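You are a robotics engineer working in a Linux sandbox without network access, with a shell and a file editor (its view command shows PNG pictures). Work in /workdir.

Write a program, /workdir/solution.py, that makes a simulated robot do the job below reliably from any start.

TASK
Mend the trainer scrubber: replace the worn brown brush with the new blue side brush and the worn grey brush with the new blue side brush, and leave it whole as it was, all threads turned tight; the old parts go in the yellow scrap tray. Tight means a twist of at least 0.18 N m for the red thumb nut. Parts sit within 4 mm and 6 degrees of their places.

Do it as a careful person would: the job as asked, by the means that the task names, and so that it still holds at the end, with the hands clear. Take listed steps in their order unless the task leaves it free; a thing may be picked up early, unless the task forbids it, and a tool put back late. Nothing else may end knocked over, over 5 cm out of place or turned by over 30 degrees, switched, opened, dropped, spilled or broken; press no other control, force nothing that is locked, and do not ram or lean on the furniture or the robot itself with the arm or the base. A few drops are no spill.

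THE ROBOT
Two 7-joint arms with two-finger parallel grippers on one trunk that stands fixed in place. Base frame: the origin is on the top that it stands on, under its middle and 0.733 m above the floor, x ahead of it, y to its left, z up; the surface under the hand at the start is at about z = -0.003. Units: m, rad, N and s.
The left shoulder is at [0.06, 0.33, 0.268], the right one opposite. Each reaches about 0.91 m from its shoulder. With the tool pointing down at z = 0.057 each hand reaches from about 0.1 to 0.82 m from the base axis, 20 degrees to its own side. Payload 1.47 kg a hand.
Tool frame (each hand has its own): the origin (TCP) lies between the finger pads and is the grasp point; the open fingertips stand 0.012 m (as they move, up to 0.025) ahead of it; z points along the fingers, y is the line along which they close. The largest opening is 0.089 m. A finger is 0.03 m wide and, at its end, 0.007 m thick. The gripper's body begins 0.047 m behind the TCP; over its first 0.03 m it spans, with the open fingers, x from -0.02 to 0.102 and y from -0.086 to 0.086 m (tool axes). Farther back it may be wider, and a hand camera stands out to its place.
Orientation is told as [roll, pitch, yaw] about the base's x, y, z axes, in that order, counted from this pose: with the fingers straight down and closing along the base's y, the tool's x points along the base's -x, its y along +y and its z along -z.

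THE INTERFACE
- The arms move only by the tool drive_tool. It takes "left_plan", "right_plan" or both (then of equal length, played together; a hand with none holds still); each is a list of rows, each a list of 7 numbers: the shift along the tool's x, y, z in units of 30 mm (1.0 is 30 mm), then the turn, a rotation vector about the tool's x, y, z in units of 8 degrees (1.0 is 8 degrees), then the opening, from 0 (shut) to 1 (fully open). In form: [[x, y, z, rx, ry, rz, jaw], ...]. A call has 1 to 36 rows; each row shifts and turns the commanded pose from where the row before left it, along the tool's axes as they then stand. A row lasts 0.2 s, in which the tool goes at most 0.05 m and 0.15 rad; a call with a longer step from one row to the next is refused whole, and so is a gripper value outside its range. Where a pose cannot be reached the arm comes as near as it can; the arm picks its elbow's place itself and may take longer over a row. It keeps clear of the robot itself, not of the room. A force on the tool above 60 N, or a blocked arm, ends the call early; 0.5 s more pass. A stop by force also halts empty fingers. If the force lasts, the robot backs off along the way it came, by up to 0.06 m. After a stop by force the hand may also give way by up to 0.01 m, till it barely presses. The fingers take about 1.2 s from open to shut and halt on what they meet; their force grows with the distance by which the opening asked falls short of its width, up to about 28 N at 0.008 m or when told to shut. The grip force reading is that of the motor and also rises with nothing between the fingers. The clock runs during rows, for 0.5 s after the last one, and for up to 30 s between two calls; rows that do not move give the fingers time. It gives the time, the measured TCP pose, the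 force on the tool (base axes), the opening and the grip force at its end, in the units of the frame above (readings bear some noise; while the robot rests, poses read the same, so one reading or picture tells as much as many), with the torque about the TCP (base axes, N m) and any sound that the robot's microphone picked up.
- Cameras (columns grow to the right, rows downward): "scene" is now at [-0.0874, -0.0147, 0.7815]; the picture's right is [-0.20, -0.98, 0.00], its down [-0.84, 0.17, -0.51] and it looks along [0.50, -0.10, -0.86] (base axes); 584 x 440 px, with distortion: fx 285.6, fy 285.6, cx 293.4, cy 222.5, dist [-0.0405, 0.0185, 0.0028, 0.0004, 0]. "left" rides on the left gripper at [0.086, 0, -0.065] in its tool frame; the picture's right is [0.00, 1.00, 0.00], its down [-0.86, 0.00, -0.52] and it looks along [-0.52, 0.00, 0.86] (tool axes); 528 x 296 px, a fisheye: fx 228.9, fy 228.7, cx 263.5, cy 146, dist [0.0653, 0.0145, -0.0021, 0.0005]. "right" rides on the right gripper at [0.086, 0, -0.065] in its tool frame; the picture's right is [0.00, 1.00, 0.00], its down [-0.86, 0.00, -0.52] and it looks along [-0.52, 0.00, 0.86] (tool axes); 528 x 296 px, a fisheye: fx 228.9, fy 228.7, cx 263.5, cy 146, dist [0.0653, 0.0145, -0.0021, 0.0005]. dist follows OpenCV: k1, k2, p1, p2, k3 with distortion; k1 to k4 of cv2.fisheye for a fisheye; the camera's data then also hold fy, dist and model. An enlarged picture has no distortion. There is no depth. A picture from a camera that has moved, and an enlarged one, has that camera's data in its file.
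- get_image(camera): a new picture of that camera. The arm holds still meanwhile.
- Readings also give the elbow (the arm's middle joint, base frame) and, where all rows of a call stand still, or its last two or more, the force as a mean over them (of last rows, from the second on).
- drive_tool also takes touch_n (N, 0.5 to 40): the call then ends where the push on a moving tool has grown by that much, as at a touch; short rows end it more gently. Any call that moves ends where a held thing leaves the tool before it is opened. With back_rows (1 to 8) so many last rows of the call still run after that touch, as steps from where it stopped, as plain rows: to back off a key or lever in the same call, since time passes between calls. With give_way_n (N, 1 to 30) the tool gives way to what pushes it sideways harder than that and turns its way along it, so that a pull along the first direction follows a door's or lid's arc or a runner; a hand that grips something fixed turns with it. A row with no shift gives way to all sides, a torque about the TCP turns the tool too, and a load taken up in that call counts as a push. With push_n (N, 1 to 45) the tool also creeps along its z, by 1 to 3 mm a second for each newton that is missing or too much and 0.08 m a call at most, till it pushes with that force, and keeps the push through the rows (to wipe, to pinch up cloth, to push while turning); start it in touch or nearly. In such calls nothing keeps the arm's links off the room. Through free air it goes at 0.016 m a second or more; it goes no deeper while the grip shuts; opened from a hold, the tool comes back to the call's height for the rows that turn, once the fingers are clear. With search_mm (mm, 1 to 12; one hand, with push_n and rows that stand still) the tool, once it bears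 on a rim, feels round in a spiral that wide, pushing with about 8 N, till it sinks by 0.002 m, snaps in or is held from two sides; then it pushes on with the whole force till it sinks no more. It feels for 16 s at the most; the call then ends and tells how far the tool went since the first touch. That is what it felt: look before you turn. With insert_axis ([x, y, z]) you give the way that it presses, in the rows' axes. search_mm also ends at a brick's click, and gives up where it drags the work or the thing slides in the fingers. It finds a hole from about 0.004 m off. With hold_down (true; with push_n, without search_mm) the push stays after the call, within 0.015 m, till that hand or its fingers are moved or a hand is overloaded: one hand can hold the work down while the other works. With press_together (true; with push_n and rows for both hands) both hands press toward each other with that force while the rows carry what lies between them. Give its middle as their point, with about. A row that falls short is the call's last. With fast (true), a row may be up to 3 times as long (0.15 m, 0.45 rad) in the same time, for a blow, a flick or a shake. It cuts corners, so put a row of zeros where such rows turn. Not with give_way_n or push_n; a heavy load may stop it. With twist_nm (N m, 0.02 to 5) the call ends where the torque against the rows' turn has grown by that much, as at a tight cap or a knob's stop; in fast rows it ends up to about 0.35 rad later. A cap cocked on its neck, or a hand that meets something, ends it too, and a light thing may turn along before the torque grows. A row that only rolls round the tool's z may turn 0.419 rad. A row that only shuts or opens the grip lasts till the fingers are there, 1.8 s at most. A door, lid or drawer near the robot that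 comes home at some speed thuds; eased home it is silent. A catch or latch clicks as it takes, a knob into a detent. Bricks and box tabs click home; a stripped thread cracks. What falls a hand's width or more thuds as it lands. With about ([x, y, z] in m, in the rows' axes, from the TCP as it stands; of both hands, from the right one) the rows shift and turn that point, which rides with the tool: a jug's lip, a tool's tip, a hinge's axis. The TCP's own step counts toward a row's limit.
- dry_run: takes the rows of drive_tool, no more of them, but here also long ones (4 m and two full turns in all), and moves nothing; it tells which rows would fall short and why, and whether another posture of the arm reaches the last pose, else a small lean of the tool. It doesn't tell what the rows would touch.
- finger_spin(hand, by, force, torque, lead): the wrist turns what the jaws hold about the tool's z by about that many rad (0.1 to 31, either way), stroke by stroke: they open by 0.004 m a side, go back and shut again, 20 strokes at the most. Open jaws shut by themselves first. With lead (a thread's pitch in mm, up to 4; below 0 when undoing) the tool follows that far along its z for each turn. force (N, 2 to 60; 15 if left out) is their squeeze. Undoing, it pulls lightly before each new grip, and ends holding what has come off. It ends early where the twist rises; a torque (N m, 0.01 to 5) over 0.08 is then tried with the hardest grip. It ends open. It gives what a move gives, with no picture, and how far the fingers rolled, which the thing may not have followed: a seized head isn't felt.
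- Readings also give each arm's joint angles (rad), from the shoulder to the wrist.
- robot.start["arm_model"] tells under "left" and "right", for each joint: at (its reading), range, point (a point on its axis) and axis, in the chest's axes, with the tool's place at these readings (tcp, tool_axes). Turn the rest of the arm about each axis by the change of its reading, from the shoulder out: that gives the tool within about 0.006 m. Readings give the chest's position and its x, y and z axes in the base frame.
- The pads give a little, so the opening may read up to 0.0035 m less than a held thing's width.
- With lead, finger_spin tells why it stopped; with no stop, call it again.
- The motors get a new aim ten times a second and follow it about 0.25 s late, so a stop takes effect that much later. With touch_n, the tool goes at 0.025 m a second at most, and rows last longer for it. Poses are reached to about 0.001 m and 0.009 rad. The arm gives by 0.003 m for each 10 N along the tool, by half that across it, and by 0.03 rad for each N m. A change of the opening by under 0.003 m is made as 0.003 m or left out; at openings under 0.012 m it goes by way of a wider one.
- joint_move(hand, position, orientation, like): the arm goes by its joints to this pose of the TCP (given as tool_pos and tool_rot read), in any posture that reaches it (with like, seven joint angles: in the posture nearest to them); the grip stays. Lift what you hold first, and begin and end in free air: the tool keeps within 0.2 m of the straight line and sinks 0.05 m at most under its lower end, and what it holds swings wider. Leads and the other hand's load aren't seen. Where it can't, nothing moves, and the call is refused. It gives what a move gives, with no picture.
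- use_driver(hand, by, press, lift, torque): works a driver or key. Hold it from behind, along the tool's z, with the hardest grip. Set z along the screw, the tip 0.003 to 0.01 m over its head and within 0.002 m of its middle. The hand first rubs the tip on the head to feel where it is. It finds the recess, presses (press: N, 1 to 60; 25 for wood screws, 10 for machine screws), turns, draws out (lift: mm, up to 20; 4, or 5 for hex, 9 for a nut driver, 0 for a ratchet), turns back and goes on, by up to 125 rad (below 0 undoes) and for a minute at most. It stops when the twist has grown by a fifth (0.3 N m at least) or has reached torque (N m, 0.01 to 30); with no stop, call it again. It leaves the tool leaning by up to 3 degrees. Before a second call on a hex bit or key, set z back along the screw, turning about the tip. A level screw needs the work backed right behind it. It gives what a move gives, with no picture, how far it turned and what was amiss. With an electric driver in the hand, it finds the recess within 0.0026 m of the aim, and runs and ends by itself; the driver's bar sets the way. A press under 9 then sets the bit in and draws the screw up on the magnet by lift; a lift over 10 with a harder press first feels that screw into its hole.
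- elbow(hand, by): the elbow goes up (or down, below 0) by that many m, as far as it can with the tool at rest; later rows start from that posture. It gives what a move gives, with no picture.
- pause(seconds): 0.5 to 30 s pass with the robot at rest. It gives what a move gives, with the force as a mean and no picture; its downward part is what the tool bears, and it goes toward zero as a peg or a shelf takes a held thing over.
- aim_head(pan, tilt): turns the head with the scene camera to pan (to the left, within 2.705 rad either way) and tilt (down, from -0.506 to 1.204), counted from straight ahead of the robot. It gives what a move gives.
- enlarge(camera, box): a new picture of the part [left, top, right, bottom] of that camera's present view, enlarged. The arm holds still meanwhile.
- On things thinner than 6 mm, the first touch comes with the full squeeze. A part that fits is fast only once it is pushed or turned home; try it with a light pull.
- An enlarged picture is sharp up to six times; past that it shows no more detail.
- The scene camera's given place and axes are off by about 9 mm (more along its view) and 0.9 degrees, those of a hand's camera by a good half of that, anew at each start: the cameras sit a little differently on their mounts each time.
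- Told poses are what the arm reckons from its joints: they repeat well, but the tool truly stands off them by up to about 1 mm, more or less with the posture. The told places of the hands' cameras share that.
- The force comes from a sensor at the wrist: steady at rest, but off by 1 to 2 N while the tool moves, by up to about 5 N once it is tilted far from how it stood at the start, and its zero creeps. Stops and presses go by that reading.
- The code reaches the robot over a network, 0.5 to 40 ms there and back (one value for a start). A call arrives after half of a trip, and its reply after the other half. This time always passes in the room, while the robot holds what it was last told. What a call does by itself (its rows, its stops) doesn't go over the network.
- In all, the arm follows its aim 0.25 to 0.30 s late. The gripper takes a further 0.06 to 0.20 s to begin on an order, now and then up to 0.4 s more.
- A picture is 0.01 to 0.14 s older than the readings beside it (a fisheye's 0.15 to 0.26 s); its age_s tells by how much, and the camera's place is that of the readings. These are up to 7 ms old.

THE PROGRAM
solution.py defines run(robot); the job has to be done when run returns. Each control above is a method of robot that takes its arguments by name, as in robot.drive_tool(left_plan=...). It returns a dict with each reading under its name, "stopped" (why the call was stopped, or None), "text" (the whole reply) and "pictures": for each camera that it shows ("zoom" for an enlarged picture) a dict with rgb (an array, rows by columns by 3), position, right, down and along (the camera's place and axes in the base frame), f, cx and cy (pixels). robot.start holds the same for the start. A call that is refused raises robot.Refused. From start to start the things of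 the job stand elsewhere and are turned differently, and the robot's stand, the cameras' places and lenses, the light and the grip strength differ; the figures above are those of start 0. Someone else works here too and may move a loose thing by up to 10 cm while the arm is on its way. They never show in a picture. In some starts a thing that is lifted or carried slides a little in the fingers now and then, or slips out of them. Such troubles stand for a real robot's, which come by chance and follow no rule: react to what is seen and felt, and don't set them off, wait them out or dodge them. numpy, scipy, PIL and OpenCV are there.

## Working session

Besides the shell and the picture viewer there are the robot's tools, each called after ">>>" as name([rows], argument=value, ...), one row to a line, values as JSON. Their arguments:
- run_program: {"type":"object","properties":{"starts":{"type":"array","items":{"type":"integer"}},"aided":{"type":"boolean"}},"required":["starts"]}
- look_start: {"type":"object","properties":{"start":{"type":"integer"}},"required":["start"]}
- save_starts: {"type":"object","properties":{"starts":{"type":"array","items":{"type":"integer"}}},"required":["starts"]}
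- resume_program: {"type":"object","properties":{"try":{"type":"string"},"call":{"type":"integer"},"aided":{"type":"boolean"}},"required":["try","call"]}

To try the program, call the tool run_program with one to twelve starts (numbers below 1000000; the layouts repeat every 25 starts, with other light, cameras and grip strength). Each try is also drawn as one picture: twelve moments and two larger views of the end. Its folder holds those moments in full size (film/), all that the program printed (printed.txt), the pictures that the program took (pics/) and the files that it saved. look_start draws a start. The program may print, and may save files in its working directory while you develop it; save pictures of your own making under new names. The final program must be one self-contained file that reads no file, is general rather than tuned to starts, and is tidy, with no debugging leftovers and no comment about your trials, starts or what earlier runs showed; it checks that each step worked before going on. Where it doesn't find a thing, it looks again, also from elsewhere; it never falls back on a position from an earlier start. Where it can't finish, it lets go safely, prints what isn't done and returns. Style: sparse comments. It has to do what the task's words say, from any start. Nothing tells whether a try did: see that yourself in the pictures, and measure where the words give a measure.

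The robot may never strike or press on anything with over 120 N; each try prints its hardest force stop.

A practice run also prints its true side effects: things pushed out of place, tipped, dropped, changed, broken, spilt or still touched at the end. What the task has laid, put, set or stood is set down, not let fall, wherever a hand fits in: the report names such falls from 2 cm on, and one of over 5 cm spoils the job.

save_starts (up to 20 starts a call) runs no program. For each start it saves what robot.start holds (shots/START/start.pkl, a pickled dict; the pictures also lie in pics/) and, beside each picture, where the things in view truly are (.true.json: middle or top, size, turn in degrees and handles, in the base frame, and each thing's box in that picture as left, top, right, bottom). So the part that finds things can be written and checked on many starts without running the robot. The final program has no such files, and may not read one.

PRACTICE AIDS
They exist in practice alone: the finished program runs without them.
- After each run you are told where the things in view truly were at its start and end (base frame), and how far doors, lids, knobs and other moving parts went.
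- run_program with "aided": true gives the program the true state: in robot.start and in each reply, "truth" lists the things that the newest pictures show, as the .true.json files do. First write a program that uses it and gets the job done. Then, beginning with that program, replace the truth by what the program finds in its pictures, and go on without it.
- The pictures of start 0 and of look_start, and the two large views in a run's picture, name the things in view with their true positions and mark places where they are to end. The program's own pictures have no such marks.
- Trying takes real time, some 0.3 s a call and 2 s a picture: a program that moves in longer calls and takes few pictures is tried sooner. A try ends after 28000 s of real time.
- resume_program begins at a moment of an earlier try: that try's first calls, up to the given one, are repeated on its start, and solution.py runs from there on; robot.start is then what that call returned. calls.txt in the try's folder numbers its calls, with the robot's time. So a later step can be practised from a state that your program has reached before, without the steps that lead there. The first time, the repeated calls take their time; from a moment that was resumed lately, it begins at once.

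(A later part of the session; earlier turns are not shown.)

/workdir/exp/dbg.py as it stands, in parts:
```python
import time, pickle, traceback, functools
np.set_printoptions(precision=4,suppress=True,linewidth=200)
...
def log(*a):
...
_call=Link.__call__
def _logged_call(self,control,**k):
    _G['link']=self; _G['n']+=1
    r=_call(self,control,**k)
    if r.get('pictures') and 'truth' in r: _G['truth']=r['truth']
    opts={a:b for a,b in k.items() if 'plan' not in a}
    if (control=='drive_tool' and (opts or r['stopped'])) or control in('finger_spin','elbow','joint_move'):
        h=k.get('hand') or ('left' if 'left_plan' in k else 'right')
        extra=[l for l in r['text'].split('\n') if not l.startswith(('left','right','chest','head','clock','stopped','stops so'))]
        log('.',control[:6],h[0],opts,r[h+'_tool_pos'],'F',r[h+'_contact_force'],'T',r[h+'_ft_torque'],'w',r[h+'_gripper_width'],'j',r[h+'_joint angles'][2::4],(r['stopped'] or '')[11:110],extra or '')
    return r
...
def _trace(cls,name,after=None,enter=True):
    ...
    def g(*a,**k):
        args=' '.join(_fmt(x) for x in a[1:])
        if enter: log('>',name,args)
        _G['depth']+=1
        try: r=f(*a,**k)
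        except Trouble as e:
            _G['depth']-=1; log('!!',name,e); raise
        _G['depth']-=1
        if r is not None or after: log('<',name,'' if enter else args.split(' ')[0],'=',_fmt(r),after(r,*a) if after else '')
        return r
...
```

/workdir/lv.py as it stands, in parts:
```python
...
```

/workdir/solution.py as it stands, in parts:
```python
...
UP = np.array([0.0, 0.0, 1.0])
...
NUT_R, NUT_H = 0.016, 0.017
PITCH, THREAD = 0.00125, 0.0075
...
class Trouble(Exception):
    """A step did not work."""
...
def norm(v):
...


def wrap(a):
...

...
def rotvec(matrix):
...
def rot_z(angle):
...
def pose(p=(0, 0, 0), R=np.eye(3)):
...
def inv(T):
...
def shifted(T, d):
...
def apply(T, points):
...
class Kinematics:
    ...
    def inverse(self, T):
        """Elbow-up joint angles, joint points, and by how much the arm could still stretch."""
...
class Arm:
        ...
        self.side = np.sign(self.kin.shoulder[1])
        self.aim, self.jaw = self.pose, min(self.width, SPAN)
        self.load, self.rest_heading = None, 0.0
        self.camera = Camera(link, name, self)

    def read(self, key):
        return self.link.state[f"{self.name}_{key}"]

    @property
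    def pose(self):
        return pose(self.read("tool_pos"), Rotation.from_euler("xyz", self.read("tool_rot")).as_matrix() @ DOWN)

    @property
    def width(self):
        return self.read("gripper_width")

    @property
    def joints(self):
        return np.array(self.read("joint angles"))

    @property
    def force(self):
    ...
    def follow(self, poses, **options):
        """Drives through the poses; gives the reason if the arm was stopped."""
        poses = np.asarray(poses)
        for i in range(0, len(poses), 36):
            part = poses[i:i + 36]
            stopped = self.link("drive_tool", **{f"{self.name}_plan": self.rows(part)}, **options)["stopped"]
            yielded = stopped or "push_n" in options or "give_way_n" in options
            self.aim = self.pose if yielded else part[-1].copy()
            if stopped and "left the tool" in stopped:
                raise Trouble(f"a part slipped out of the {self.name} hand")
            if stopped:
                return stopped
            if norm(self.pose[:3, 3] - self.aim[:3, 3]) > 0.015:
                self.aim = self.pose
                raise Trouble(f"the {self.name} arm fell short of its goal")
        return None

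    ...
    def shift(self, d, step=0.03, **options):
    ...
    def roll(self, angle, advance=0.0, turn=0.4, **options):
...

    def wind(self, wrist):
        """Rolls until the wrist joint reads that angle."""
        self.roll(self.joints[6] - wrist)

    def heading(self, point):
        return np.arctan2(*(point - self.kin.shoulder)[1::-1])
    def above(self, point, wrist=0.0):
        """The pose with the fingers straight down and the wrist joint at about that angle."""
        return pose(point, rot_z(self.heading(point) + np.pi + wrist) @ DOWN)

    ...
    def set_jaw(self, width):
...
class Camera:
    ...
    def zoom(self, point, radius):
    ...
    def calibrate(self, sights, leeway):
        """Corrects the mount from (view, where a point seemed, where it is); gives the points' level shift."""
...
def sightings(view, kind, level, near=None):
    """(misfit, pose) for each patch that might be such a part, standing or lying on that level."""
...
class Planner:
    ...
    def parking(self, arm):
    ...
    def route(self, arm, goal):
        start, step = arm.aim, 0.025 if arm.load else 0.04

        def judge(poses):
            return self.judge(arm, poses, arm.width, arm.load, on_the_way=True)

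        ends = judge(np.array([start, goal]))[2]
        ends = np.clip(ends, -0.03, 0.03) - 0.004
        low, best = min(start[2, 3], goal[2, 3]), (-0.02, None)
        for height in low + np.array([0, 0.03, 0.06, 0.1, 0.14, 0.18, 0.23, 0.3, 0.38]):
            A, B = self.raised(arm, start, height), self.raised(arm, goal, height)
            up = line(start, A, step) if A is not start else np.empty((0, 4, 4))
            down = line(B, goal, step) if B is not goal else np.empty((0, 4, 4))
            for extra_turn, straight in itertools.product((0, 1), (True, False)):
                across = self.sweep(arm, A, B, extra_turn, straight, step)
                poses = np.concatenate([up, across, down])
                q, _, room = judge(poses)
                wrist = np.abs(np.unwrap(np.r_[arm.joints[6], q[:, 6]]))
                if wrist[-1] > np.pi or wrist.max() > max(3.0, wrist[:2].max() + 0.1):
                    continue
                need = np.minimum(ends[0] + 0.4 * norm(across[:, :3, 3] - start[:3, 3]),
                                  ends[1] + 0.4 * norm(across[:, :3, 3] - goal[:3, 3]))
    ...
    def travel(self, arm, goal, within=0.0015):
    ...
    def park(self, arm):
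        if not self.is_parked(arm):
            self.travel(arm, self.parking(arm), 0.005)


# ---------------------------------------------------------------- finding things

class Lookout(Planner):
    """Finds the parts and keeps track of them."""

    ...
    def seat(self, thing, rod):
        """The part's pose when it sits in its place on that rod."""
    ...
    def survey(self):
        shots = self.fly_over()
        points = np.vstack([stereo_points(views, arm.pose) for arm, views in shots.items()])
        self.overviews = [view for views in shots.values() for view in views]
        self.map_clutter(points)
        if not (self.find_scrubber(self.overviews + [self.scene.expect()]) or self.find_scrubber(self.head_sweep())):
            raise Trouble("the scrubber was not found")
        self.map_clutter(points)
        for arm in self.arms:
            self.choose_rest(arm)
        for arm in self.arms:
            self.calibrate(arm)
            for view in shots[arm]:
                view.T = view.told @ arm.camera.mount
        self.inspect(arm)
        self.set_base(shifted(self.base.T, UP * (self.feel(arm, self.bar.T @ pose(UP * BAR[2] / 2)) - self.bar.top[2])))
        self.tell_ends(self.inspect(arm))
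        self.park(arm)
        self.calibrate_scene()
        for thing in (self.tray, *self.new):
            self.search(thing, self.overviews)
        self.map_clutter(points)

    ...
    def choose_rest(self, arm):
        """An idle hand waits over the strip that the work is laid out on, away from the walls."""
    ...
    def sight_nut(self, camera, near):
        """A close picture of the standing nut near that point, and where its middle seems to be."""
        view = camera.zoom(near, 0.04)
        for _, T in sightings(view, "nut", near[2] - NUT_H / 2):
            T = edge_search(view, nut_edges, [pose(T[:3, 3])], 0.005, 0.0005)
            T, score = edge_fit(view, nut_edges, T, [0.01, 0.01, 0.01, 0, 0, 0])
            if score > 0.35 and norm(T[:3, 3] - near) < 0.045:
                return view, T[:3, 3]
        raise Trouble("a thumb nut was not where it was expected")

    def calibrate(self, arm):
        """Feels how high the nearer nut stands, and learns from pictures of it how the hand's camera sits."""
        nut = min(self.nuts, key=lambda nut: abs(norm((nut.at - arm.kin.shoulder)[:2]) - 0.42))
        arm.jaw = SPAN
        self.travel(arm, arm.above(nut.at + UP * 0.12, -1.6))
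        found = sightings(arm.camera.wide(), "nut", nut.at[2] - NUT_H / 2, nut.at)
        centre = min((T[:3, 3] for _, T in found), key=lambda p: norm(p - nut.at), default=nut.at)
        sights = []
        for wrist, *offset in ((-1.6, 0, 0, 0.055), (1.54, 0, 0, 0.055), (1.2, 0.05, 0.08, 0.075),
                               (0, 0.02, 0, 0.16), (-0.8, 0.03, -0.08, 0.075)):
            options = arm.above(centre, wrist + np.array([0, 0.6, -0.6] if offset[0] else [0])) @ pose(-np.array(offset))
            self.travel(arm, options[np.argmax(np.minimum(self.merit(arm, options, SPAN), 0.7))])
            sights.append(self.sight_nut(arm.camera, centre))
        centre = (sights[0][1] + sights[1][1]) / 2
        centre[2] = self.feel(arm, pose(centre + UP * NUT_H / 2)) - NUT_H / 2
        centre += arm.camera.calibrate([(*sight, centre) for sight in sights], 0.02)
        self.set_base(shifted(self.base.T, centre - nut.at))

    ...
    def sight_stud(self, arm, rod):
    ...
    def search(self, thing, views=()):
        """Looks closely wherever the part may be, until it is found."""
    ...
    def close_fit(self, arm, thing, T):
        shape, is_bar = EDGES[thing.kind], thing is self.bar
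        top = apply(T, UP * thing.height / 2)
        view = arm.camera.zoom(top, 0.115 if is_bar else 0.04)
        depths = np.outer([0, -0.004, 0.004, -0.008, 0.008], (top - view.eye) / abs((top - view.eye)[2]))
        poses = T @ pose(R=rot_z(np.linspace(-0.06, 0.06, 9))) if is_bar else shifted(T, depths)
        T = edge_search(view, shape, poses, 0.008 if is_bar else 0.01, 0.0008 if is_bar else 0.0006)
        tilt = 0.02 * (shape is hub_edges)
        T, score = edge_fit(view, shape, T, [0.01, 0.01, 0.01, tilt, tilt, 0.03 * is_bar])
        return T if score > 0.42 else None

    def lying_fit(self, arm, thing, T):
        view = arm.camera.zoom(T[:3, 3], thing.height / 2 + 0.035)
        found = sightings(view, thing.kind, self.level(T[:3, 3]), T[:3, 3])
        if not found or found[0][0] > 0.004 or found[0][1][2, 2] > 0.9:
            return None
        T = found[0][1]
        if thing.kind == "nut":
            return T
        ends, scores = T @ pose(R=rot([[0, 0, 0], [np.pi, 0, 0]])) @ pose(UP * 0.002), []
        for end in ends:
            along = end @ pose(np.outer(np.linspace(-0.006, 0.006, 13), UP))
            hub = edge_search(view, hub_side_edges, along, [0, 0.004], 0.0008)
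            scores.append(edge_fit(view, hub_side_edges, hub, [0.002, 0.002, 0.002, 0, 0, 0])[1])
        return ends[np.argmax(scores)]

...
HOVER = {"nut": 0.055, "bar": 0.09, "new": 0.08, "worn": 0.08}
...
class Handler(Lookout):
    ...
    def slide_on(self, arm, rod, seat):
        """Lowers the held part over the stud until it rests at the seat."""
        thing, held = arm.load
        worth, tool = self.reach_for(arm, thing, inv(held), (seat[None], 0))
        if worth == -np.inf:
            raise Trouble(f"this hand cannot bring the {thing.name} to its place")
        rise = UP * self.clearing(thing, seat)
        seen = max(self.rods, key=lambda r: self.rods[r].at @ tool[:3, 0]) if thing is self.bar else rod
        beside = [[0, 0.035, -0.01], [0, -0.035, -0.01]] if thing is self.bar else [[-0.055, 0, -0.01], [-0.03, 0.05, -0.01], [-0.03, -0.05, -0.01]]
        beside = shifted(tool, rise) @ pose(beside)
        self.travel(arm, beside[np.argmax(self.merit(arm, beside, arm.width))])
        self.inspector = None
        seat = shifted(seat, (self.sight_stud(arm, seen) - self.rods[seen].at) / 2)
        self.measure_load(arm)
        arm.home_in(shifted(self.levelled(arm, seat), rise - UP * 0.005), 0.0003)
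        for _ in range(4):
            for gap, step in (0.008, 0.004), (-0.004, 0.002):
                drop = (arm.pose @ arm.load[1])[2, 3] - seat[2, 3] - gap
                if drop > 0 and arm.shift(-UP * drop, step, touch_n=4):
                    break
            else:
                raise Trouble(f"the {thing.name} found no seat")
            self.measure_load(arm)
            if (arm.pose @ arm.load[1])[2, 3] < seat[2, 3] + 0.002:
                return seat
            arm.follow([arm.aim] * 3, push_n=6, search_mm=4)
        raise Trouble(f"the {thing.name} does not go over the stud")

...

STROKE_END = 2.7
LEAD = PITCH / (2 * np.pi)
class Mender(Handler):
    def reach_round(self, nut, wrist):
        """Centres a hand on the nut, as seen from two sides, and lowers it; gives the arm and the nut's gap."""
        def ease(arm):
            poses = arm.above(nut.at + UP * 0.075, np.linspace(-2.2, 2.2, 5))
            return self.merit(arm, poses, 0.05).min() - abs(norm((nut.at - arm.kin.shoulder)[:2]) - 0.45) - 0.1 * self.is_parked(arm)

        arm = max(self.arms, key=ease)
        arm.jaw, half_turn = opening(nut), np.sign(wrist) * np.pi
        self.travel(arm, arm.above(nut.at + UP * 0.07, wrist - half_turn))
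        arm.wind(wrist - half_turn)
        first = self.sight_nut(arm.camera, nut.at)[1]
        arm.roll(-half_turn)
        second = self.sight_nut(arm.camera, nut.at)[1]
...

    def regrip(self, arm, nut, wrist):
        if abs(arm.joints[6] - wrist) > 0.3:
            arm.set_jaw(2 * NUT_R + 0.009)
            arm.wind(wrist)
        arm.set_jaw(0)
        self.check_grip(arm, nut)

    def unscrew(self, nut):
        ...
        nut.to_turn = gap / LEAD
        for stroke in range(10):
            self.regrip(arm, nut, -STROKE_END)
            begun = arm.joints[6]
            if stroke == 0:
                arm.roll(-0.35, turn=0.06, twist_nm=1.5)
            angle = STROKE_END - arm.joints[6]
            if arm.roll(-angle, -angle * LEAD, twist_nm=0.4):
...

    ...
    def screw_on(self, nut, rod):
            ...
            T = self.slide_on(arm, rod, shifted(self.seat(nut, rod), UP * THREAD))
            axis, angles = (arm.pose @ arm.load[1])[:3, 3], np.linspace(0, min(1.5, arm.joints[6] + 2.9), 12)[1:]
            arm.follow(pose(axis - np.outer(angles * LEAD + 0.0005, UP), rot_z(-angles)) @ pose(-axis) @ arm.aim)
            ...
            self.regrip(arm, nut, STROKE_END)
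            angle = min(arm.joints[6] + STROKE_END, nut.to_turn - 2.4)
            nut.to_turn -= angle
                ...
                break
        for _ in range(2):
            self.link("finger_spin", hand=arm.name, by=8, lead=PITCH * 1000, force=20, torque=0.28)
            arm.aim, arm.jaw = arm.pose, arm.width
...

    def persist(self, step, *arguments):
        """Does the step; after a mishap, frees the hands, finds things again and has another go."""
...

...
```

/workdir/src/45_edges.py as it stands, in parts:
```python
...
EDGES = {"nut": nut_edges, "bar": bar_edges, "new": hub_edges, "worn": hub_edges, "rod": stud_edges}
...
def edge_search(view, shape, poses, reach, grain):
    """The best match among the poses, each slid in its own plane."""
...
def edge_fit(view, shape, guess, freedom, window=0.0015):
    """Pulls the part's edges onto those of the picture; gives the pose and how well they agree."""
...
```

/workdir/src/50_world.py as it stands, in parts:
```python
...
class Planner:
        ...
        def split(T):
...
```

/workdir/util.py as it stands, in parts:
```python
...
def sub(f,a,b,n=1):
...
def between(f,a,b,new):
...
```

```bash
cd /workdir && head -c 900 runs/014_start4/calls.txt; echo; python lv.py 14 4 'j \[|> (travel|reach|unscrew|look_at|calibrate|inspect)' 0 150 | cut -c1-170 | sed -E 's/F \[.*\] w/w/' | head -70
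```

```text
1 1.6 s drive_tool
2 3.7 s drive_tool
3 4.8 s pause
4 4.8 s get_image
5 4.8 s get_image
6 6.0 s drive_tool
7 7.1 s pause
8 7.1 s get_image
9 7.1 s get_image
10 8.2 s drive_tool
11 9.3 s pause
12 9.3 s get_image
13 9.3 s get_image
14 15.8 s drive_tool
15 16.9 s elbow
16 17.7 s drive_tool
17 20.0 s drive_tool
18 21.1 s pause
19 21.1 s get_image
20 22.1 s drive_tool
21 23.2 s pause
22 23.2 s enlarge
23 28.5 s drive_tool
24 29.6 s pause
25 29.6 s enlarge
26 30.9 s drive_tool
27 32.0 s pause
28 32.0 s enlarge
29 34.5 s drive_tool
30 35.6 s pause
31 35.6 s enlarge
32 37.5 s drive_tool
33 38.5 s pause
34 38.5 s enlarge
35 41.4 s drive_tool
36 44.6 s drive_tool
37 45.7 s pause
38 46.6 s drive_tool
39 49.0 s drive_tool
40 51.9 s drive_tool
41 52.7 s drive_tool
42 53.8 s pause
43 53.8 s get_image
44 54.8 s drive_tool
45 55.9 s pause
46 55.9 s enlarge
47 61.2 s drive_tool
48 62.3 s pause
49 62.3 s 
13 9s > calibrate left
13 9s > travel left T[0.4133 0.0591 0.2725] z[0. 0. -1.] yaw-129.2
13 9s > travel right T[0.4299 -0.3299 0.4681] z[0. 0. -1.] yaw-0.0 0.005
15 17s . elbow r {hand: right,by: 0.03282192411315431} [0.43,-0.3314,0.4574] w 0.0888 j [2.709,0.12]
19 21s > travel left T[0.4166 0.051 0.2153] z[0. 0. -1.] yaw-129.7
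22 23s > travel left T[0.4166 0.051 0.2153] z[0. 0. -1.] yaw50.2
25 30s > travel left T[0.3328 0.0942 0.2353] z[0. 0. -1.] yaw30.7
28 32s > travel left T[0.4009 0.0633 0.3203] z[0. 0. -1.] yaw-38.0
31 36s > travel left T[0.3339 0.0723 0.2353] z[0. 0. -1.] yaw-83.9
34 38s > travel left T[0.4279 0.0622 0.204] z[0. 0. -1.] yaw-0.0 0.001
36 45s . l {touch_n: 3.5} [0.4277,0.0631,0.1891] w 0.0139 j [-0.141,0.632] row 13 touch 
38 47s > calibrate right
38 47s > travel right T[0.4278 0.0622 0.2756] z[0. 0. -1.] yaw-44.8
38 47s > travel left T[0.4299 0.3301 0.4681] z[0. 0. -1.] yaw-0.0 0.005
43 54s > travel right T[0.4324 0.0543 0.2177] z[0. 0. -1.] yaw-45.8
46 56s > travel right T[0.4324 0.0543 0.2177] z[0. 0. -1.] yaw134.1
49 62s > travel right T[0.3805 -0.0245 0.2377] z[0. 0. -1.] yaw114.6
52 65s > travel right T[0.4184 0.0399 0.3227] z[0. 0. -1.] yaw45.9
55 68s > travel right T[0.4024 -0.0258 0.2377] z[0. 0. -1.] yaw0.0
58 71s > travel right T[0.4278 0.0619 0.2039] z[0. 0. -1.] yaw-0.0 0.001
60 76s . r {touch_n: 3.5} [0.4279,0.0619,0.1899] w 0.0139 j [2.52,0.674] row 12 touch 
62 78s > inspect right
62 78s > travel right T[0.5014 0.0501 0.246] z[0. 0. -1.] yaw96.4
67 82s > travel right T[0.4995 0.0697 0.191] z[0. 0. -1.] yaw6.4 0.001
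69 87s . elbow r {hand: right,by: 0.03636323582172639} [0.4994,0.0689,0.1902] w 0.0137 j [2.709,0.494]
71 92s . r {touch_n: 3.5} [0.5001,0.0698,0.172] w 0.0137 j [2.618,0.454] row 17 touch 
73 94s > inspect right
73 94s > travel right T[0.5017 0.0498 0.2449] z[0. 0. -1.] yaw96.5
78 98s > travel right T[0.4299 -0.3299 0.4681] z[0. 0. -1.] yaw-0.0 0.005
80 103s . elbow r {hand: right,by: 0.0288219241131543} [0.4271,-0.3306,0.4675] w 0.0888 j [2.608,0.169]
80 103s > calibrate_scene
85 105s > look_at [0.8869 0.1594 0.0389] 0.22
85 105s > travel left T[0.7653 0.1845 0.2205] z[0.553 -0.114 -0.825] yaw-11.7 0.005
88 111s > look_at [0.2874 -0.0525 0.0389] 0.17
88 111s > travel right T[0.2874 -0.0525 0.2089] z[0. 0. -1.] yaw50.6 0.005
88 111s > travel left T[0.4299 0.3301 0.4681] z[0. 0. -1.] yaw-0.0 0.005
93 119s > look_at [0.3432 -0.1219 0.0389] 0.17
93 119s > travel right T[0.3432 -0.1219 0.2089] z[0. 0. -1.] yaw36.3 0.005
95 122s . elbow r {hand: right,by: 0.03155615948317746} [0.3417,-0.1219,0.2077] w 0.0888 j [2.744,0.164]
98 123s > unscrew f_nut
98 123s > reach_round f_nut -2.7
98 123s > travel right T[0.4279 0.0615 0.2254] z[0. 0. -1.] yaw72.1
109 135s . r {touch_n: 4} [0.4278,0.0615,0.1751] w 0.052 j [2.213,1.456]
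116 144s . r {twist_nm: 1.5} [0.4278,0.0618,0.1761] w 0.0316 j [1.227,2.712]
117 144s . r {twist_nm: 0.4} [0.4278,0.0618,0.1761] w 0.0316 j [1.227,2.721]
121 149s . r {twist_nm: 0.4} [0.4275,0.0618,0.1755] w 0.0319 j [1.087,3.061]
125 152s . r {twist_nm: 0.4} [0.4276,0.0619,0.1755] w 0.0319 j [1.087,3.061]
129 156s . r {twist_nm: 0.4} [0.4276,0.0618,0.1756] w 0.0319 j [1.087,3.061]
133 160s . r {twist_nm: 0.4} [0.4276,0.0619,0.1755] w 0.0319 j [1.087,3.061]
137 164s . r {twist_nm: 0.4} [0.4276,0.0619,0.1756] w 0.0319 j [1.087,3.061]
141 168s . r {twist_nm: 0.4} [0.4276,0.0619,0.1756] w 0.0319 j [1.087,3.061]
145 172s . r {twist_nm: 0.4} [0.4276,0.0619,0.1755] w 0.0319 j [1.087,3.061]
149 175s . r {twist_nm: 0.4} [0.4276,0.0619,0.1755] w 0.0319 j [1.087,3.061]
```

```bash
cd /workdir && python -c "
import pickle,glob,numpy as np
np.set_printoptions(precision=2,suppress=True,linewidth=170)
for s in sorted(int(d.split('/')[1]) for d in glob.glob('shots/*/start.pkl')):
    st=pickle.load(open(f'shots/{s}/start.pkl','rb'))
    print(s,np.array(st['left_joint angles']),np.array(st['right_joint angles']))
print(np.array(st['arm_model']['left']['range']).T,np.array(st['arm_model']['right']['range']).T)
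print(np.array(st['arm_model']['left']['at']),np.array(st['arm_model']['left']['axis']),np.array(st['arm_model']['left']['point']))
"
```

```text
0 [ 0.9  -0.3  -0.24  1.91 -0.07  1.52 -2.46] [ 1.18 -0.67 -0.46  2.06 -0.28  1.69 -2.37]
1 [ 0.99 -0.45 -0.33  1.85 -0.14  1.72 -2.48] [ 1.11 -0.47 -0.41  1.9  -0.18  1.68 -2.43]
2 [ 1.09 -0.4  -0.4   1.77 -0.15  1.74 -2.44] [ 1.18 -0.66 -0.46  2.02 -0.28  1.72 -2.38]
3 [ 0.87 -0.38 -0.24  2.09 -0.09  1.42 -2.48] [ 0.9  -0.57 -0.29  1.9  -0.16  1.78 -2.52]
4 [ 0.99 -0.56 -0.36  2.08 -0.19  1.59 -2.46] [-1.11  0.98  1.96  1.54 -0.95  1.91 -2.48]
5 [ 0.96 -0.05  0.02  1.64  0.    1.55 -2.17] [-1.01 -0.37  0.49  1.76  0.17  1.72  2.62]
6 [ 0.99 -0.3  -0.3   1.98 -0.09  1.45 -2.43] [ 1.18 -0.61 -0.46  2.01 -0.26  1.68 -2.38]
7 [ 1.22 -0.45 -0.48  1.8  -0.21  1.75 -2.4 ] [ 1.36 -0.75 -0.9   1.98 -0.57  1.67 -2.58]
8 [ 0.72  0.12  0.17  1.58 -0.02  1.45 -2.25] [-0.91 -0.72  0.36  2.23  0.24  1.59  2.52]
9 [ 1.13 -0.47 -0.43  1.93 -0.19  1.64 -2.41] [ 0.97 -0.29 -0.3   1.71 -0.09  1.71 -2.47]
10 [ 1.03 -0.54 -0.38  2.02 -0.19  1.63 -2.44] [ 1.11 -0.48 -0.42  1.88 -0.19  1.71 -2.43]
11 [ 0.87 -0.25 -0.21  1.67 -0.05  1.71 -2.48] [ 1.18 -0.58 -0.46  2.   -0.25  1.67 -2.38]
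12 [-1.24 -0.34  0.65  1.84  0.2   1.58  2.52] [ 0.7   0.    0.08  1.53  0.    1.61 -2.36]
13 [ 1.18 -0.5  -0.47  1.98 -0.22  1.62 -2.39] [ 0.75 -0.22 -0.1   1.71 -0.02  1.65 -2.48]
14 [ 0.84 -0.44 -0.23  1.97 -0.1   1.6  -2.51] [ 1.18 -0.57 -0.45  1.92 -0.24  1.75 -2.4 ]
15 [ 1.13 -0.48 -0.44  2.02 -0.2   1.56 -2.4 ] [ 1.   -0.41 -0.34  2.05 -0.14  1.48 -2.44]
16 [ 0.94 -0.31 -0.28  1.72 -0.09  1.72 -2.48] [ 1.05 -0.95 -0.57  2.24 -0.46  1.75 -2.54]
17 [ 0.77  0.09  0.1   1.69 -0.01  1.36 -2.27] [-0.96 -0.52  0.5   2.03  0.24  1.57  2.63]
18 [ 1.11 -0.53 -0.43  2.07 -0.21  1.56 -2.41] [ 1.05 -0.51 -0.4   2.12 -0.19  1.5  -2.43]
19 [ 0.92 -0.86 -0.51  2.2  -0.38  1.72 -2.62] [ 0.62 -0.05  0.11  1.52  0.01  1.67 -2.4 ]
20 [ 0.82 -0.6  -0.26  2.02 -0.15  1.71 -2.55] [ 0.79 -0.26 -0.13  1.89 -0.03  1.5  -2.47]
21 [ 0.94 -0.34 -0.28  1.93 -0.09  1.54 -2.46] [ 1.11 -0.5  -0.43  2.03 -0.2   1.57 -2.41]
22 [-0.97 -0.52  0.57  2.04  0.27  1.55  2.67] [ 0.72 -0.24  0.11  1.75  0.03  1.63 -2.31]
24 [ 0.75 -0.36 -0.14  1.9  -0.05  1.61 -2.53] [ 1.87 -0.58 -1.43  1.59 -0.58  1.64 -2.71]
26 [ 0.92 -0.35 -0.26  1.83 -0.09  1.66 -2.48] [ 1.03 -0.36 -0.35  1.81 -0.12  1.66 -2.45]
27 [ 0.85 -0.41 -0.23  2.04 -0.09  1.5  -2.5 ] [ 1.49 -0.66 -0.85  1.9  -0.48  1.7  -2.45]
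29 [ 1.24 -0.55 -0.51  2.05 -0.26  1.58 -2.36] [ 1.38 -1.14 -0.64  2.21 -0.62  1.92 -2.3 ]
30 [ 0.8   0.11  0.08  1.65 -0.01  1.38 -2.26] [-0.9  -0.73  0.3   2.14  0.2   1.7   2.49]
46 [ 0.74 -0.18 -0.08  1.61 -0.01  1.72 -2.48] [ 1.46 -0.72 -0.84  1.96 -0.52  1.69 -2.46]
[[-3.05 -2.02 -3.05 -0.05 -3.05 -1.66 -3.05]
 [ 3.05  2.06  3.05  3.16  3.05  3.11  3.05]] [[-3.05 -2.02 -3.05 -0.05 -3.05 -1.66 -3.05]
 [ 3.05  2.06  3.05  3.16  3.05  3.11  3.05]]
[ 0.74 -0.18 -0.08  1.61 -0.01  1.72 -2.48] [[ 0.    0.   -1.  ]
 [ 0.67  0.74  0.  ]
 [ 0.14 -0.12 -0.98]
 [ 0.61  0.79 -0.01]
 [-0.78  0.6  -0.15]
 [ 0.61  0.79  0.  ]
 [-0.    0.    1.  ]] [[0.06 0.33 0.  ]
 [0.06 0.33 0.  ]
 [0.02 0.37 0.29]
 [0.06 0.33 0.3 ]
 [0.32 0.14 0.42]
 [0.32 0.14 0.42]
 [0.38 0.09 0.33]]
```

```bash
cd /workdir && python lv.py 14 19 'j \[' 90 260 | sed -E 's/\[[^]]*\] F \[.*\] w/w/' | cut -c1-70 | paste - - | head -24; python lv.py 14 1 'j \[' 90 200 | sed -E 's/\[[^]]*\] F \[.*\] w/w/' | cut -c1-70 | paste - - | head -10
```

```text
91 121s . elbow r {hand: right,by: 0.04282930863463878} w 0.0888 j [0.	110 141s . l {touch_n: 4} w 0.0516 j [-0.784,-2.314]
116 148s . l {twist_nm: 1.5} w 0.0312 j [-0.792,-2.347]	117 151s . l {twist_nm: 0.4} w 0.0312 j [0.143,2.19]
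121 159s . l {twist_nm: 0.4} w 0.0319 j [0.136,2.217]	125 168s . l {twist_nm: 0.4} w 0.0312 j [0.141,2.222]
129 177s . l {twist_nm: 0.4} w 0.0317 j [0.147,2.225]	133 186s . l {twist_nm: 0.4} w 0.0317 j [0.154,2.21]
137 195s . l {twist_nm: 0.4} w 0.0312 j [0.166,2.21]	141 204s . l {twist_nm: 0.4} w 0.0319 j [0.168,2.21]
148 215s . l {twist_nm: 0.4} w 0.0317 j [0.157,2.218]	151 218s . l {touch_n: 10} w 0.0317 j [0.155,2.218]
159 231s . l {touch_n: 3.5} w 0.0317 j [0.169,0.175]	160 233s . l {touch_n: 3.5} w 0.0317 j [0.166,0.18] row 6 touch 
180 251s . l {touch_n: 4} w 0.0523 j [-0.255,-2.609]	185 256s . l {twist_nm: 1.5} w 0.0319 j [-0.211,-2.267]
186 259s . l {twist_nm: 0.4} w 0.0319 j [0.307,2.58]	190 268s . l {twist_nm: 0.4} w 0.0317 j [0.29,2.571]
194 278s . l {twist_nm: 0.4} w 0.0317 j [0.276,2.587]	198 288s . l {twist_nm: 0.4} w 0.0312 j [0.298,2.574]
202 297s . l {twist_nm: 0.4} w 0.0307 j [0.326,2.567]	206 306s . l {twist_nm: 0.4} w 0.0307 j [0.298,2.562]
209 309s . l {touch_n: 10} w 0.0307 j [0.293,2.559]	217 321s . l {touch_n: 3.5} w 0.0307 j [0.213,0.059]
218 323s . l {touch_n: 3.5} w 0.0307 j [0.209,0.065] row 7 touch 	236 342s . l {touch_n: 4} w 0.0461 j [-0.12,-1.002]
238 346s . l {touch_n: 10} w 0.0259 j [-0.113,-1.004]	245 355s . l {touch_n: 3.5} w 0.0259 j [0.318,-0.489]
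246 357s . l {touch_n: 3.5} w 0.0259 j [0.319,-0.464] row 7 touch 	
112 135s . l {touch_n: 4} w 0.0524 j [-0.047,-2.553]	117 141s . l {twist_nm: 1.5} w 0.032 j [-0.096,-2.224]
118 145s . l {twist_nm: 0.4} w 0.032 j [-0.953,2.379]	122 154s . l {twist_nm: 0.4} w 0.0316 j [-0.965,2.381]
126 163s . l {twist_nm: 0.4} w 0.0308 j [-0.96,2.377]	130 172s . l {twist_nm: 0.4} w 0.0316 j [-0.958,2.386]
134 181s . l {twist_nm: 0.4} w 0.032 j [-0.953,2.388]	138 190s . l {twist_nm: 0.4} w 0.0313 j [-0.962,2.386]
142 199s . l {twist_nm: 0.4} w 0.0316 j [-0.946,2.393]	145 202s . l {touch_n: 10} w 0.0316 j [-0.951,2.4]
153 216s . l {touch_n: 3.5} w 0.0316 j [-0.663,-0.358]	154 218s . l {touch_n: 3.5} w 0.0316 j [-0.642,-0.379] row 6 touch 
```

```bash
cd /workdir && python lv.py 14 19 '> slide_on|< slide_on' ; python lv.py 14 19 '.' 470 505 | cut -c1-200
```

```text
304 427s > slide_on left -1 T[0.3523 0.2192 0.0808] yaw-91.6
319 456s < slide_on = T[0.3524 0.2193 0.0808] yaw-91.6
375 528s > slide_on left 1 T[0.3483 0.0751 0.0808] yaw-91.6
384 546s < slide_on = T[0.3486 0.0752 0.0808] yaw-91.6
404 568s > slide_on left 1 T[0.3509 0.1471 0.1408] yaw-91.6
415 581s < slide_on = T[0.3506 0.1471 0.1408] yaw-91.6
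437 604s > slide_on left -1 T[0.3538 0.2185 0.1643] yaw-92.0
452 621s < slide_on = T[0.3534 0.2188 0.1643] yaw-92.0
533 771s > slide_on left 1 T[0.3487 0.0753 0.1643] yaw-91.6
548 791s < slide_on = T[0.3486 0.0752 0.1643] yaw-91.6
470 640s . l {touch_n: 4} [0.3531,0.2196,0.1831] F [0.1,0.5,0.3] T [-0.07,0.01,0.01] w 0.0523 j [0.688,2.353]
472 641s < reach_round = (left,0.007329)
476 648s . l {twist_nm: 0.12} [0.3524,0.2191,0.1807] F [0.8,0.3,0.1] T [0.01,0.04,-0.03] w 0.0319 j [-0.23,-2.171]
480 657s . l {twist_nm: 0.12} [0.3529,0.2191,0.1794] F [0.0,0.2,-0.1] T [-0.03,-0.04,-0.02] w 0.0317 j [-0.25,-2.224]
484 667s . l {twist_nm: 0.12} [0.3526,0.219,0.1783] F [-0.2,0.4,0.6] T [-0.02,-0.03,0.01] w 0.0317 j [-0.225,-2.244]
488 675s . l {twist_nm: 0.12} [0.3529,0.2192,0.1774] F [1.8,1.7,2.3] T [-0.06,-0.1,0.01] w 0.0319 j [-0.227,-2.239]
492 684s . l {twist_nm: 0.12} [0.3525,0.2193,0.1753] F [-0.1,0.3,0.2] T [-0.22,-0.09,-0.02] w 0.0312 j [-0.237,-2.241]
496 692s . l {twist_nm: 0.12} [0.3526,0.2191,0.1751] F [-1.6,1.1,4.1] T [-0.04,0.0,0.02] w 0.0319 j [-0.246,-2.231]
500 701s . l {twist_nm: 0.12} [0.3526,0.2195,0.1736] F [-1.5,1.2,1.4] T [-0.01,-0.19,-0.03] w 0.0307 j [-0.059,-1.15]
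501 726s . finger l {hand: left,by: 8,lead: 1.25,force: 20,torque: 0.28} [0.3525,0.2193,0.1733] F [-0.3,-0.1,-0.1] T [0.02,-0.05,0.0] w 0.0468 j [-0.295,-0.48] t the wrist rose to the torque asked for
505 732s . l {twist_nm: 0.2} [0.353,0.2189,0.1738] F [-0.1,-1.3,-0.1] T [0.51,-0.23,0.21] w 0.0312 j [-0.22,-0.155] row 15 torque grew by the amount asked; the commanded pose is now the measured one
```

```bash
cd /workdir && python lv.py 14 19 '.' 304 319 | cut -c1-215; python lv.py 14 19 '.' 430 462 | cut -c1-215
```

```text
304 427s < hub_edges = (T[0.2885 0.3755 0.0887] z[-0.006 0.005 1.] yaw-171.8,0.5435)
304 427s < measure_load = True T[-0.0009 0.0002 0.0373] z[0.005 0.001 -1.] yaw180.0ERR new [0.5 -0.5 0.7] yaw 1.2 tilt 0/0.5
304 427s < pick_up = True
304 427s < fetch = left
304 427s > slide_on left -1 T[0.3523 0.2192 0.0808] yaw-91.6
304 427s > travel left T[0.31 0.1798 0.2741] z[0.004 -0.002 -1.] yaw-16.6
308 434s < stud_edges = (T[0.3525 0.2194 0.0868] yaw-91.6,0.5369)
308 434s > measure_load left
309 434s < hub_edges = (T[0.3093 0.1792 0.2363] z[0.005 0.004 1.] yaw163.5,0.5517)
309 434s < measure_load = True T[-0.001 0.0002 0.0377] z[0.012 0.001 -1.] yaw180.0ERR new [0.3 -0.8 1.3] yaw 4.5 tilt 0/0.4
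313 442s . l {touch_n: 4} [0.3536,0.2188,0.1877] F [-1.0,-0.2,-1.0] T [-0.06,0.04,-0.01] w 0.0557 j [0.042,0.054] row 20 touch 
313 442s > measure_load left
315 443s < hub_edges = (T[0.3532 0.2188 0.1497] z[-0.001 -0.001 1.] yaw163.5,0.4855)
315 443s < measure_load = True T[-0.0011 0. 0.0379] z[0.017 0.002 -1.] yaw180.0ERR new [1.2 -0.2 0.7] yaw 5.5 tilt 0/0.1
316 454s . l {push_n: 6,search_mm: 4} [0.3536,0.2191,0.1191] F [-0.1,-0.3,0.2] T [0.03,0.01,-0.02] w 0.0557 j [0.045,0.049] row 3 (left hand): it sank and bears again,or is held from two sides; the commanded pose is
317 455s . l {touch_n: 4} [0.3537,0.2191,0.1191] F [-0.3,0.1,0.6] T [0.01,0.02,-0.03] w 0.0557 j [0.045,0.047] row 3 touch 
317 455s > measure_load left
319 456s < hub_edges = (T[0.3537 0.2189 0.0814] z[0.002 0.003 1.] yaw163.5,0.4855)
319 456s < measure_load = True T[-0.0011 -0.0001 0.0377] z[0.029 0.002 -1.] yaw180.0ERR new [0.7 -0.1 1.4] yaw 5.5 tilt 0/0.2
319 456s < slide_on = T[0.3524 0.2193 0.0808] yaw-91.6
319 456s > let_go left T[0.3524 0.2193 0.0808] yaw-91.6
433 600s . l {touch_n: 4} [0.3438,-0.0528,0.0396] F [0.1,0.0,-0.2] T [0.01,0.02,0.01] w 0.0523 j [0.401,0.127]
434 601s > lift left
435 603s . l {touch_n: 10} [0.3434,-0.0525,0.0646] F [0.1,0.1,-0.4] T [-0.02,0.01,0.0] w 0.0312 j [0.428,0.096]
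435 603s > measure_load left
437 604s < nut_edges = (T[0.343 -0.0514 0.0458] z[0.006 -0.01 1.] yaw123.8,0.5642)
437 604s < measure_load = True T[-0.001 -0.0002 0.0185] z[0.011 0. -1.] yaw180.0ERR nut [-0. 0.6 0.8] yaw -109.2 tilt 0/0.7
437 604s < pick_up = True
437 604s < fetch = left
437 604s > slide_on left -1 T[0.3538 0.2185 0.1643] yaw-92.0
437 604s > travel left T[0.3111 0.1791 0.213] z[0.011 -0.003 -1.] yaw-17.0
440 610s < stud_edges = (T[0.3529 0.219 0.0868] yaw-92.0,0.4518)
440 610s > measure_load left
441 610s < nut_edges = (T[0.3093 0.1791 0.1942] z[0.014 -0.004 1.] yaw163.0,0.5665)
441 610s < measure_load = True T[-0.0015 0.0003 0.019] z[0.017 0. -1.] yaw180.0ERR nut [-0.7 0.1 0.2] yaw -109.0 tilt 0/0.8
445 614s . l {touch_n: 4} [0.3548,0.2185,0.191] F [0.0,0.1,0.1] T [-0.01,-0.01,0.01] w 0.0312 j [0.145,-0.003]
446 615s . l {touch_n: 4} [0.355,0.2184,0.1881] F [-0.3,0.6,0.2] T [-0.05,0.04,0.01] w 0.0312 j [0.145,-0.003] row 4 touch 
446 615s > measure_load left
448 616s < nut_edges = (T[0.3543 0.2189 0.1696] z[0.006 0.003 1.] yaw163.5,0.5803)
448 616s < measure_load = True T[-0.0012 -0.0003 0.0186] z[0.019 0. -1.] yaw180.0ERR nut [0.3 -0.1 0.6] yaw -108.5 tilt 1/0.4
449 619s . l {push_n: 6,search_mm: 4} [0.3532,0.2191,0.1829] F [0.5,0.6,0.2] T [-0.08,0.05,0.01] w 0.0312 j [0.147,-0.002] row 3 (left hand): it sank and bears again,or is held from two sides; the commanded pose is 
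450 620s . l {touch_n: 4} [0.3532,0.2191,0.1829] F [0.2,0.5,0.5] T [-0.07,0.04,0.01] w 0.0312 j [0.147,-0.002] row 2 touch 
450 620s > measure_load left
452 621s < nut_edges = (T[0.3523 0.2194 0.1641] z[0.014 -0.001 1.] yaw163.5,0.584)
452 621s < measure_load = True T[-0.0012 -0.0001 0.0188] z[0.026 0. -1.] yaw180.0ERR nut [0.3 0.4 0.1] yaw -108.5 tilt 0/0.8
452 621s < slide_on = T[0.3534 0.2188 0.1643] yaw-92.0
453 624s > let_go left T[0.3534 0.2188 0.1643] yaw-92.0
456 627s > measure left f_nut
459 628s < nut_edges = (T[0.3531 0.2195 0.1639] yaw12.5,0.5832)
459 628s < measure = True rod -1 ERR nut [1.1 0.5 -0.1] yaw -173.5 tilt 0/0.0
459 628s > reach_round f_nut 2.7
459 628s > travel left T[0.3531 0.2195 0.2339] z[0. 0. -1.] yaw-46.0
```

```bash
cd /workdir && cat > /tmp/ed.py <<'EOF'
from util import *
sub('20','''            if norm(self.pose[:3, 3] - self.aim[:3, 3]) > 0.015:
''','''            off = inv(self.pose) @ self.aim
            if norm(off[:3, 3]) > 0.015 or norm(rotvec(off[:3, :3])) > 0.2:
''')
sub('20','''    def wind(self, wrist):
        """Rolls until the wrist joint reads that angle."""
        self.roll(self.joints[6] - wrist)

''','''    @property
    def wrist(self):
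        """How far the downward hand is rolled from the middle of its range."""
        return wrap(np.arctan2(self.aim[1, 0], self.aim[0, 0]) - self.heading(self.aim[:3, 3]))

''')
sub('20','The pose with the fingers straight down and the wrist joint at about that angle.','The pose with the fingers straight down and the wrist rolled that far.')
sub('50','''        low, best = min(start[2, 3], goal[2, 3]), (-0.02, None)
        for height in low + np.array([0, 0.03, 0.06, 0.1, 0.14, 0.18, 0.23, 0.3, 0.38]):
''','''        low, best = min(start[2, 3], goal[2, 3]), (-0.02, None)
        # Loose things may have been moved, so longer ways go over them all.
        cruise = self.table + 0.16 + (arm.load[0].height * 0.6 if arm.load else 0)
        cruise = max(low, cruise) if norm(goal[:2, 3] - start[:2, 3]) > 0.03 else low
        for height in np.r_[cruise + [0, 0.03, 0.06, 0.1, 0.14, 0.18, 0.23, 0.3], np.arange(cruise, low, -0.03) - 0.03]:
''')
sub('50','''            self.travel(arm, self.parking(arm), 0.005)
''','''            self.travel(arm, self.parking(arm), 0.005)
        if abs(arm.joints[2]) > 1 and not arm.load:
            with contextlib.suppress(Trouble):
                self.link("joint_move", hand=arm.name, position=arm.read("tool_pos"), orientation=arm.read("tool_rot"),
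                          like=arm.kin.inverse(arm.pose[None])[0][0].tolist())
                arm.aim = arm.pose
''')
sub('60','''            self.choose_rest(arm)
''','''            self.choose_rest(arm)
            self.park(arm)
''')
between('60','''        for _, T in sightings(view, "nut", near[2] - NUT_H / 2):''','''    def calibrate(self, arm):''','''        guesses = [near] + [T[:3, 3] for _, T in sightings(view, "nut", near[2] - NUT_H / 2)]
        fits = [standing_fit(view, nut_edges, pose(guess)) for guess in guesses if norm(guess - near) < 0.05]
        T, score = max(fits, key=lambda fit: fit[1])
        if score < 0.35:
            raise Trouble("a thumb nut was not where it was expected")
        return view, T[:3, 3]

''')
between('60','''        shape, is_bar = EDGES[thing.kind], thing is self.bar
        top =''','''    def lying_fit''','''        view = arm.camera.zoom(apply(T, UP * thing.height / 2), 0.115 if thing is self.bar else 0.04)
        T, score = standing_fit(view, EDGES[thing.kind], T)
        return T if score > 0.42 else None

''')
open('src/45_edges.py','a').write('''def standing_fit(view, shape, T):
    """Finds the upright part within a centimetre of that pose."""
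    is_bar, tilt, sight = shape is bar_edges, 0.02 * (shape is hub_edges), T[:3, 3] - view.eye
    if is_bar:
        T = edge_search(view, shape, T @ pose(R=rot_z(np.linspace(-0.06, 0.06, 9))), 0.008, 0.0008)
    else:
        sight = apply(T, shape(UP)[0, 2] * UP) - view.eye
        depths = np.outer([0, -0.004, 0.004, -0.008, 0.008], sight / sight[2])
        T = edge_search(view, shape, shifted(T, depths), 0.01, 0.0006)
    return edge_fit(view, shape, T, [0.01, 0.01, 0.01, tilt, tilt, 0.03 * is_bar])


''')
sub('45','''    is_bar, tilt, sight = shape is bar_edges, 0.02 * (shape is hub_edges), T[:3, 3] - view.eye
''','''    is_bar, tilt = shape is bar_edges, 0.02 * (shape is hub_edges)
''')
sub('70','''        seat = shifted(seat, (self.sight_stud(arm, seen) - self.rods[seen].at) / 2)
''','''        seat = shifted(seat, (self.sight_stud(arm, seen) - self.rods[seen].at) * (0.5 if thing is self.bar else 0.8))
''')
sub('80','STROKE_END = 2.7','STROKE_END = 2.15\nTIGHT = 0.3')
sub('80','''        arm.wind(wrist - half_turn)
''','')
sub('80','''        if abs(arm.joints[6] - wrist) > 0.3:
            arm.set_jaw(2 * NUT_R + 0.009)
            arm.wind(wrist)
''','''        if abs(arm.wrist - wrist) > 0.3:
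            arm.set_jaw(2 * NUT_R + 0.009)
            arm.roll(arm.wrist - wrist)
''')
sub('80','range(10)','range(13)')
sub('80','begun = arm.joints[6]','begun = arm.wrist')
sub('80','angle = STROKE_END - arm.joints[6]','angle = STROKE_END - arm.wrist')
sub('80','min(1.5, arm.joints[6] + 2.9)','np.clip(arm.wrist + 2.6, 0.2, 1.5)')
sub('80','min(arm.joints[6] + STROKE_END,','min(arm.wrist + STROKE_END,')
between('80','''        for _ in range(2):
            self.link("finger_spin"''','''    def persist''','''        self.tighten(arm, nut)

    def tighten(self, arm, nut):
        """Spins the nut on until it has twice withstood the twist, and looks that it is down on the bar."""
        withstood = 0
        for _ in range(8):
            reply = self.link("finger_spin", hand=arm.name, by=8, lead=PITCH * 1000, force=20, torque=TIGHT)
            arm.aim, arm.jaw = arm.pose, arm.width
            withstood += "torque asked for" in (reply["stopped"] or "")
            if withstood == 2:
                break
        arm.shift(UP * HOVER["nut"], 0.015)
        if withstood < 2 or self.sight_nut(arm.camera, nut.at)[1][2] > self.seat(nut, nut.rod)[2, 3] + 0.0025:
            raise Trouble(f"the {nut.name} is not tight on the bar")

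''')
sub('exp/dbg.py','''        except Trouble as e:
            _G['depth']-=1; log('!!',name,e); raise''','''        except Exception as e:
            _G['depth']-=1; log('!!',name,e if isinstance(e,Trouble) else 'EXC '+traceback.format_exc()[-600:]); raise''')
sub('exp/dbg.py',"(r['stopped'] or '')[11:110],extra or '')","re.sub(r'; the commanded.*','',r['stopped'] or '')[11:110],'rolled %s'%r['fingers rolled'] if 'fingers rolled' in r else extra or '')")
sub('exp/dbg.py','import time,','import re, time,')
sub('exp/dbg.py',"""    _G['link']=self; _G['n']+=1
    r=_call(self,control,**k)
""","""    _G['link']=self; _G['n']+=1
    try: r=_call(self,control,**k)
    except Trouble as e: log('!! refused',e); raise
    if re.search('sound|thud|crack|click',r['text']): log('!! SOUND',[l for l in r['text'].split('\\n') if re.search('sound|thud|crack|click',l)])
""")
EOF
python /tmp/ed.py 2>&1 || PYTHONPATH=. python /tmp/ed.py; cat src/*.py exp/dbg.py > solution.py; python -c "import solution"; rm -f log.txt
```

```text
(no output)
```

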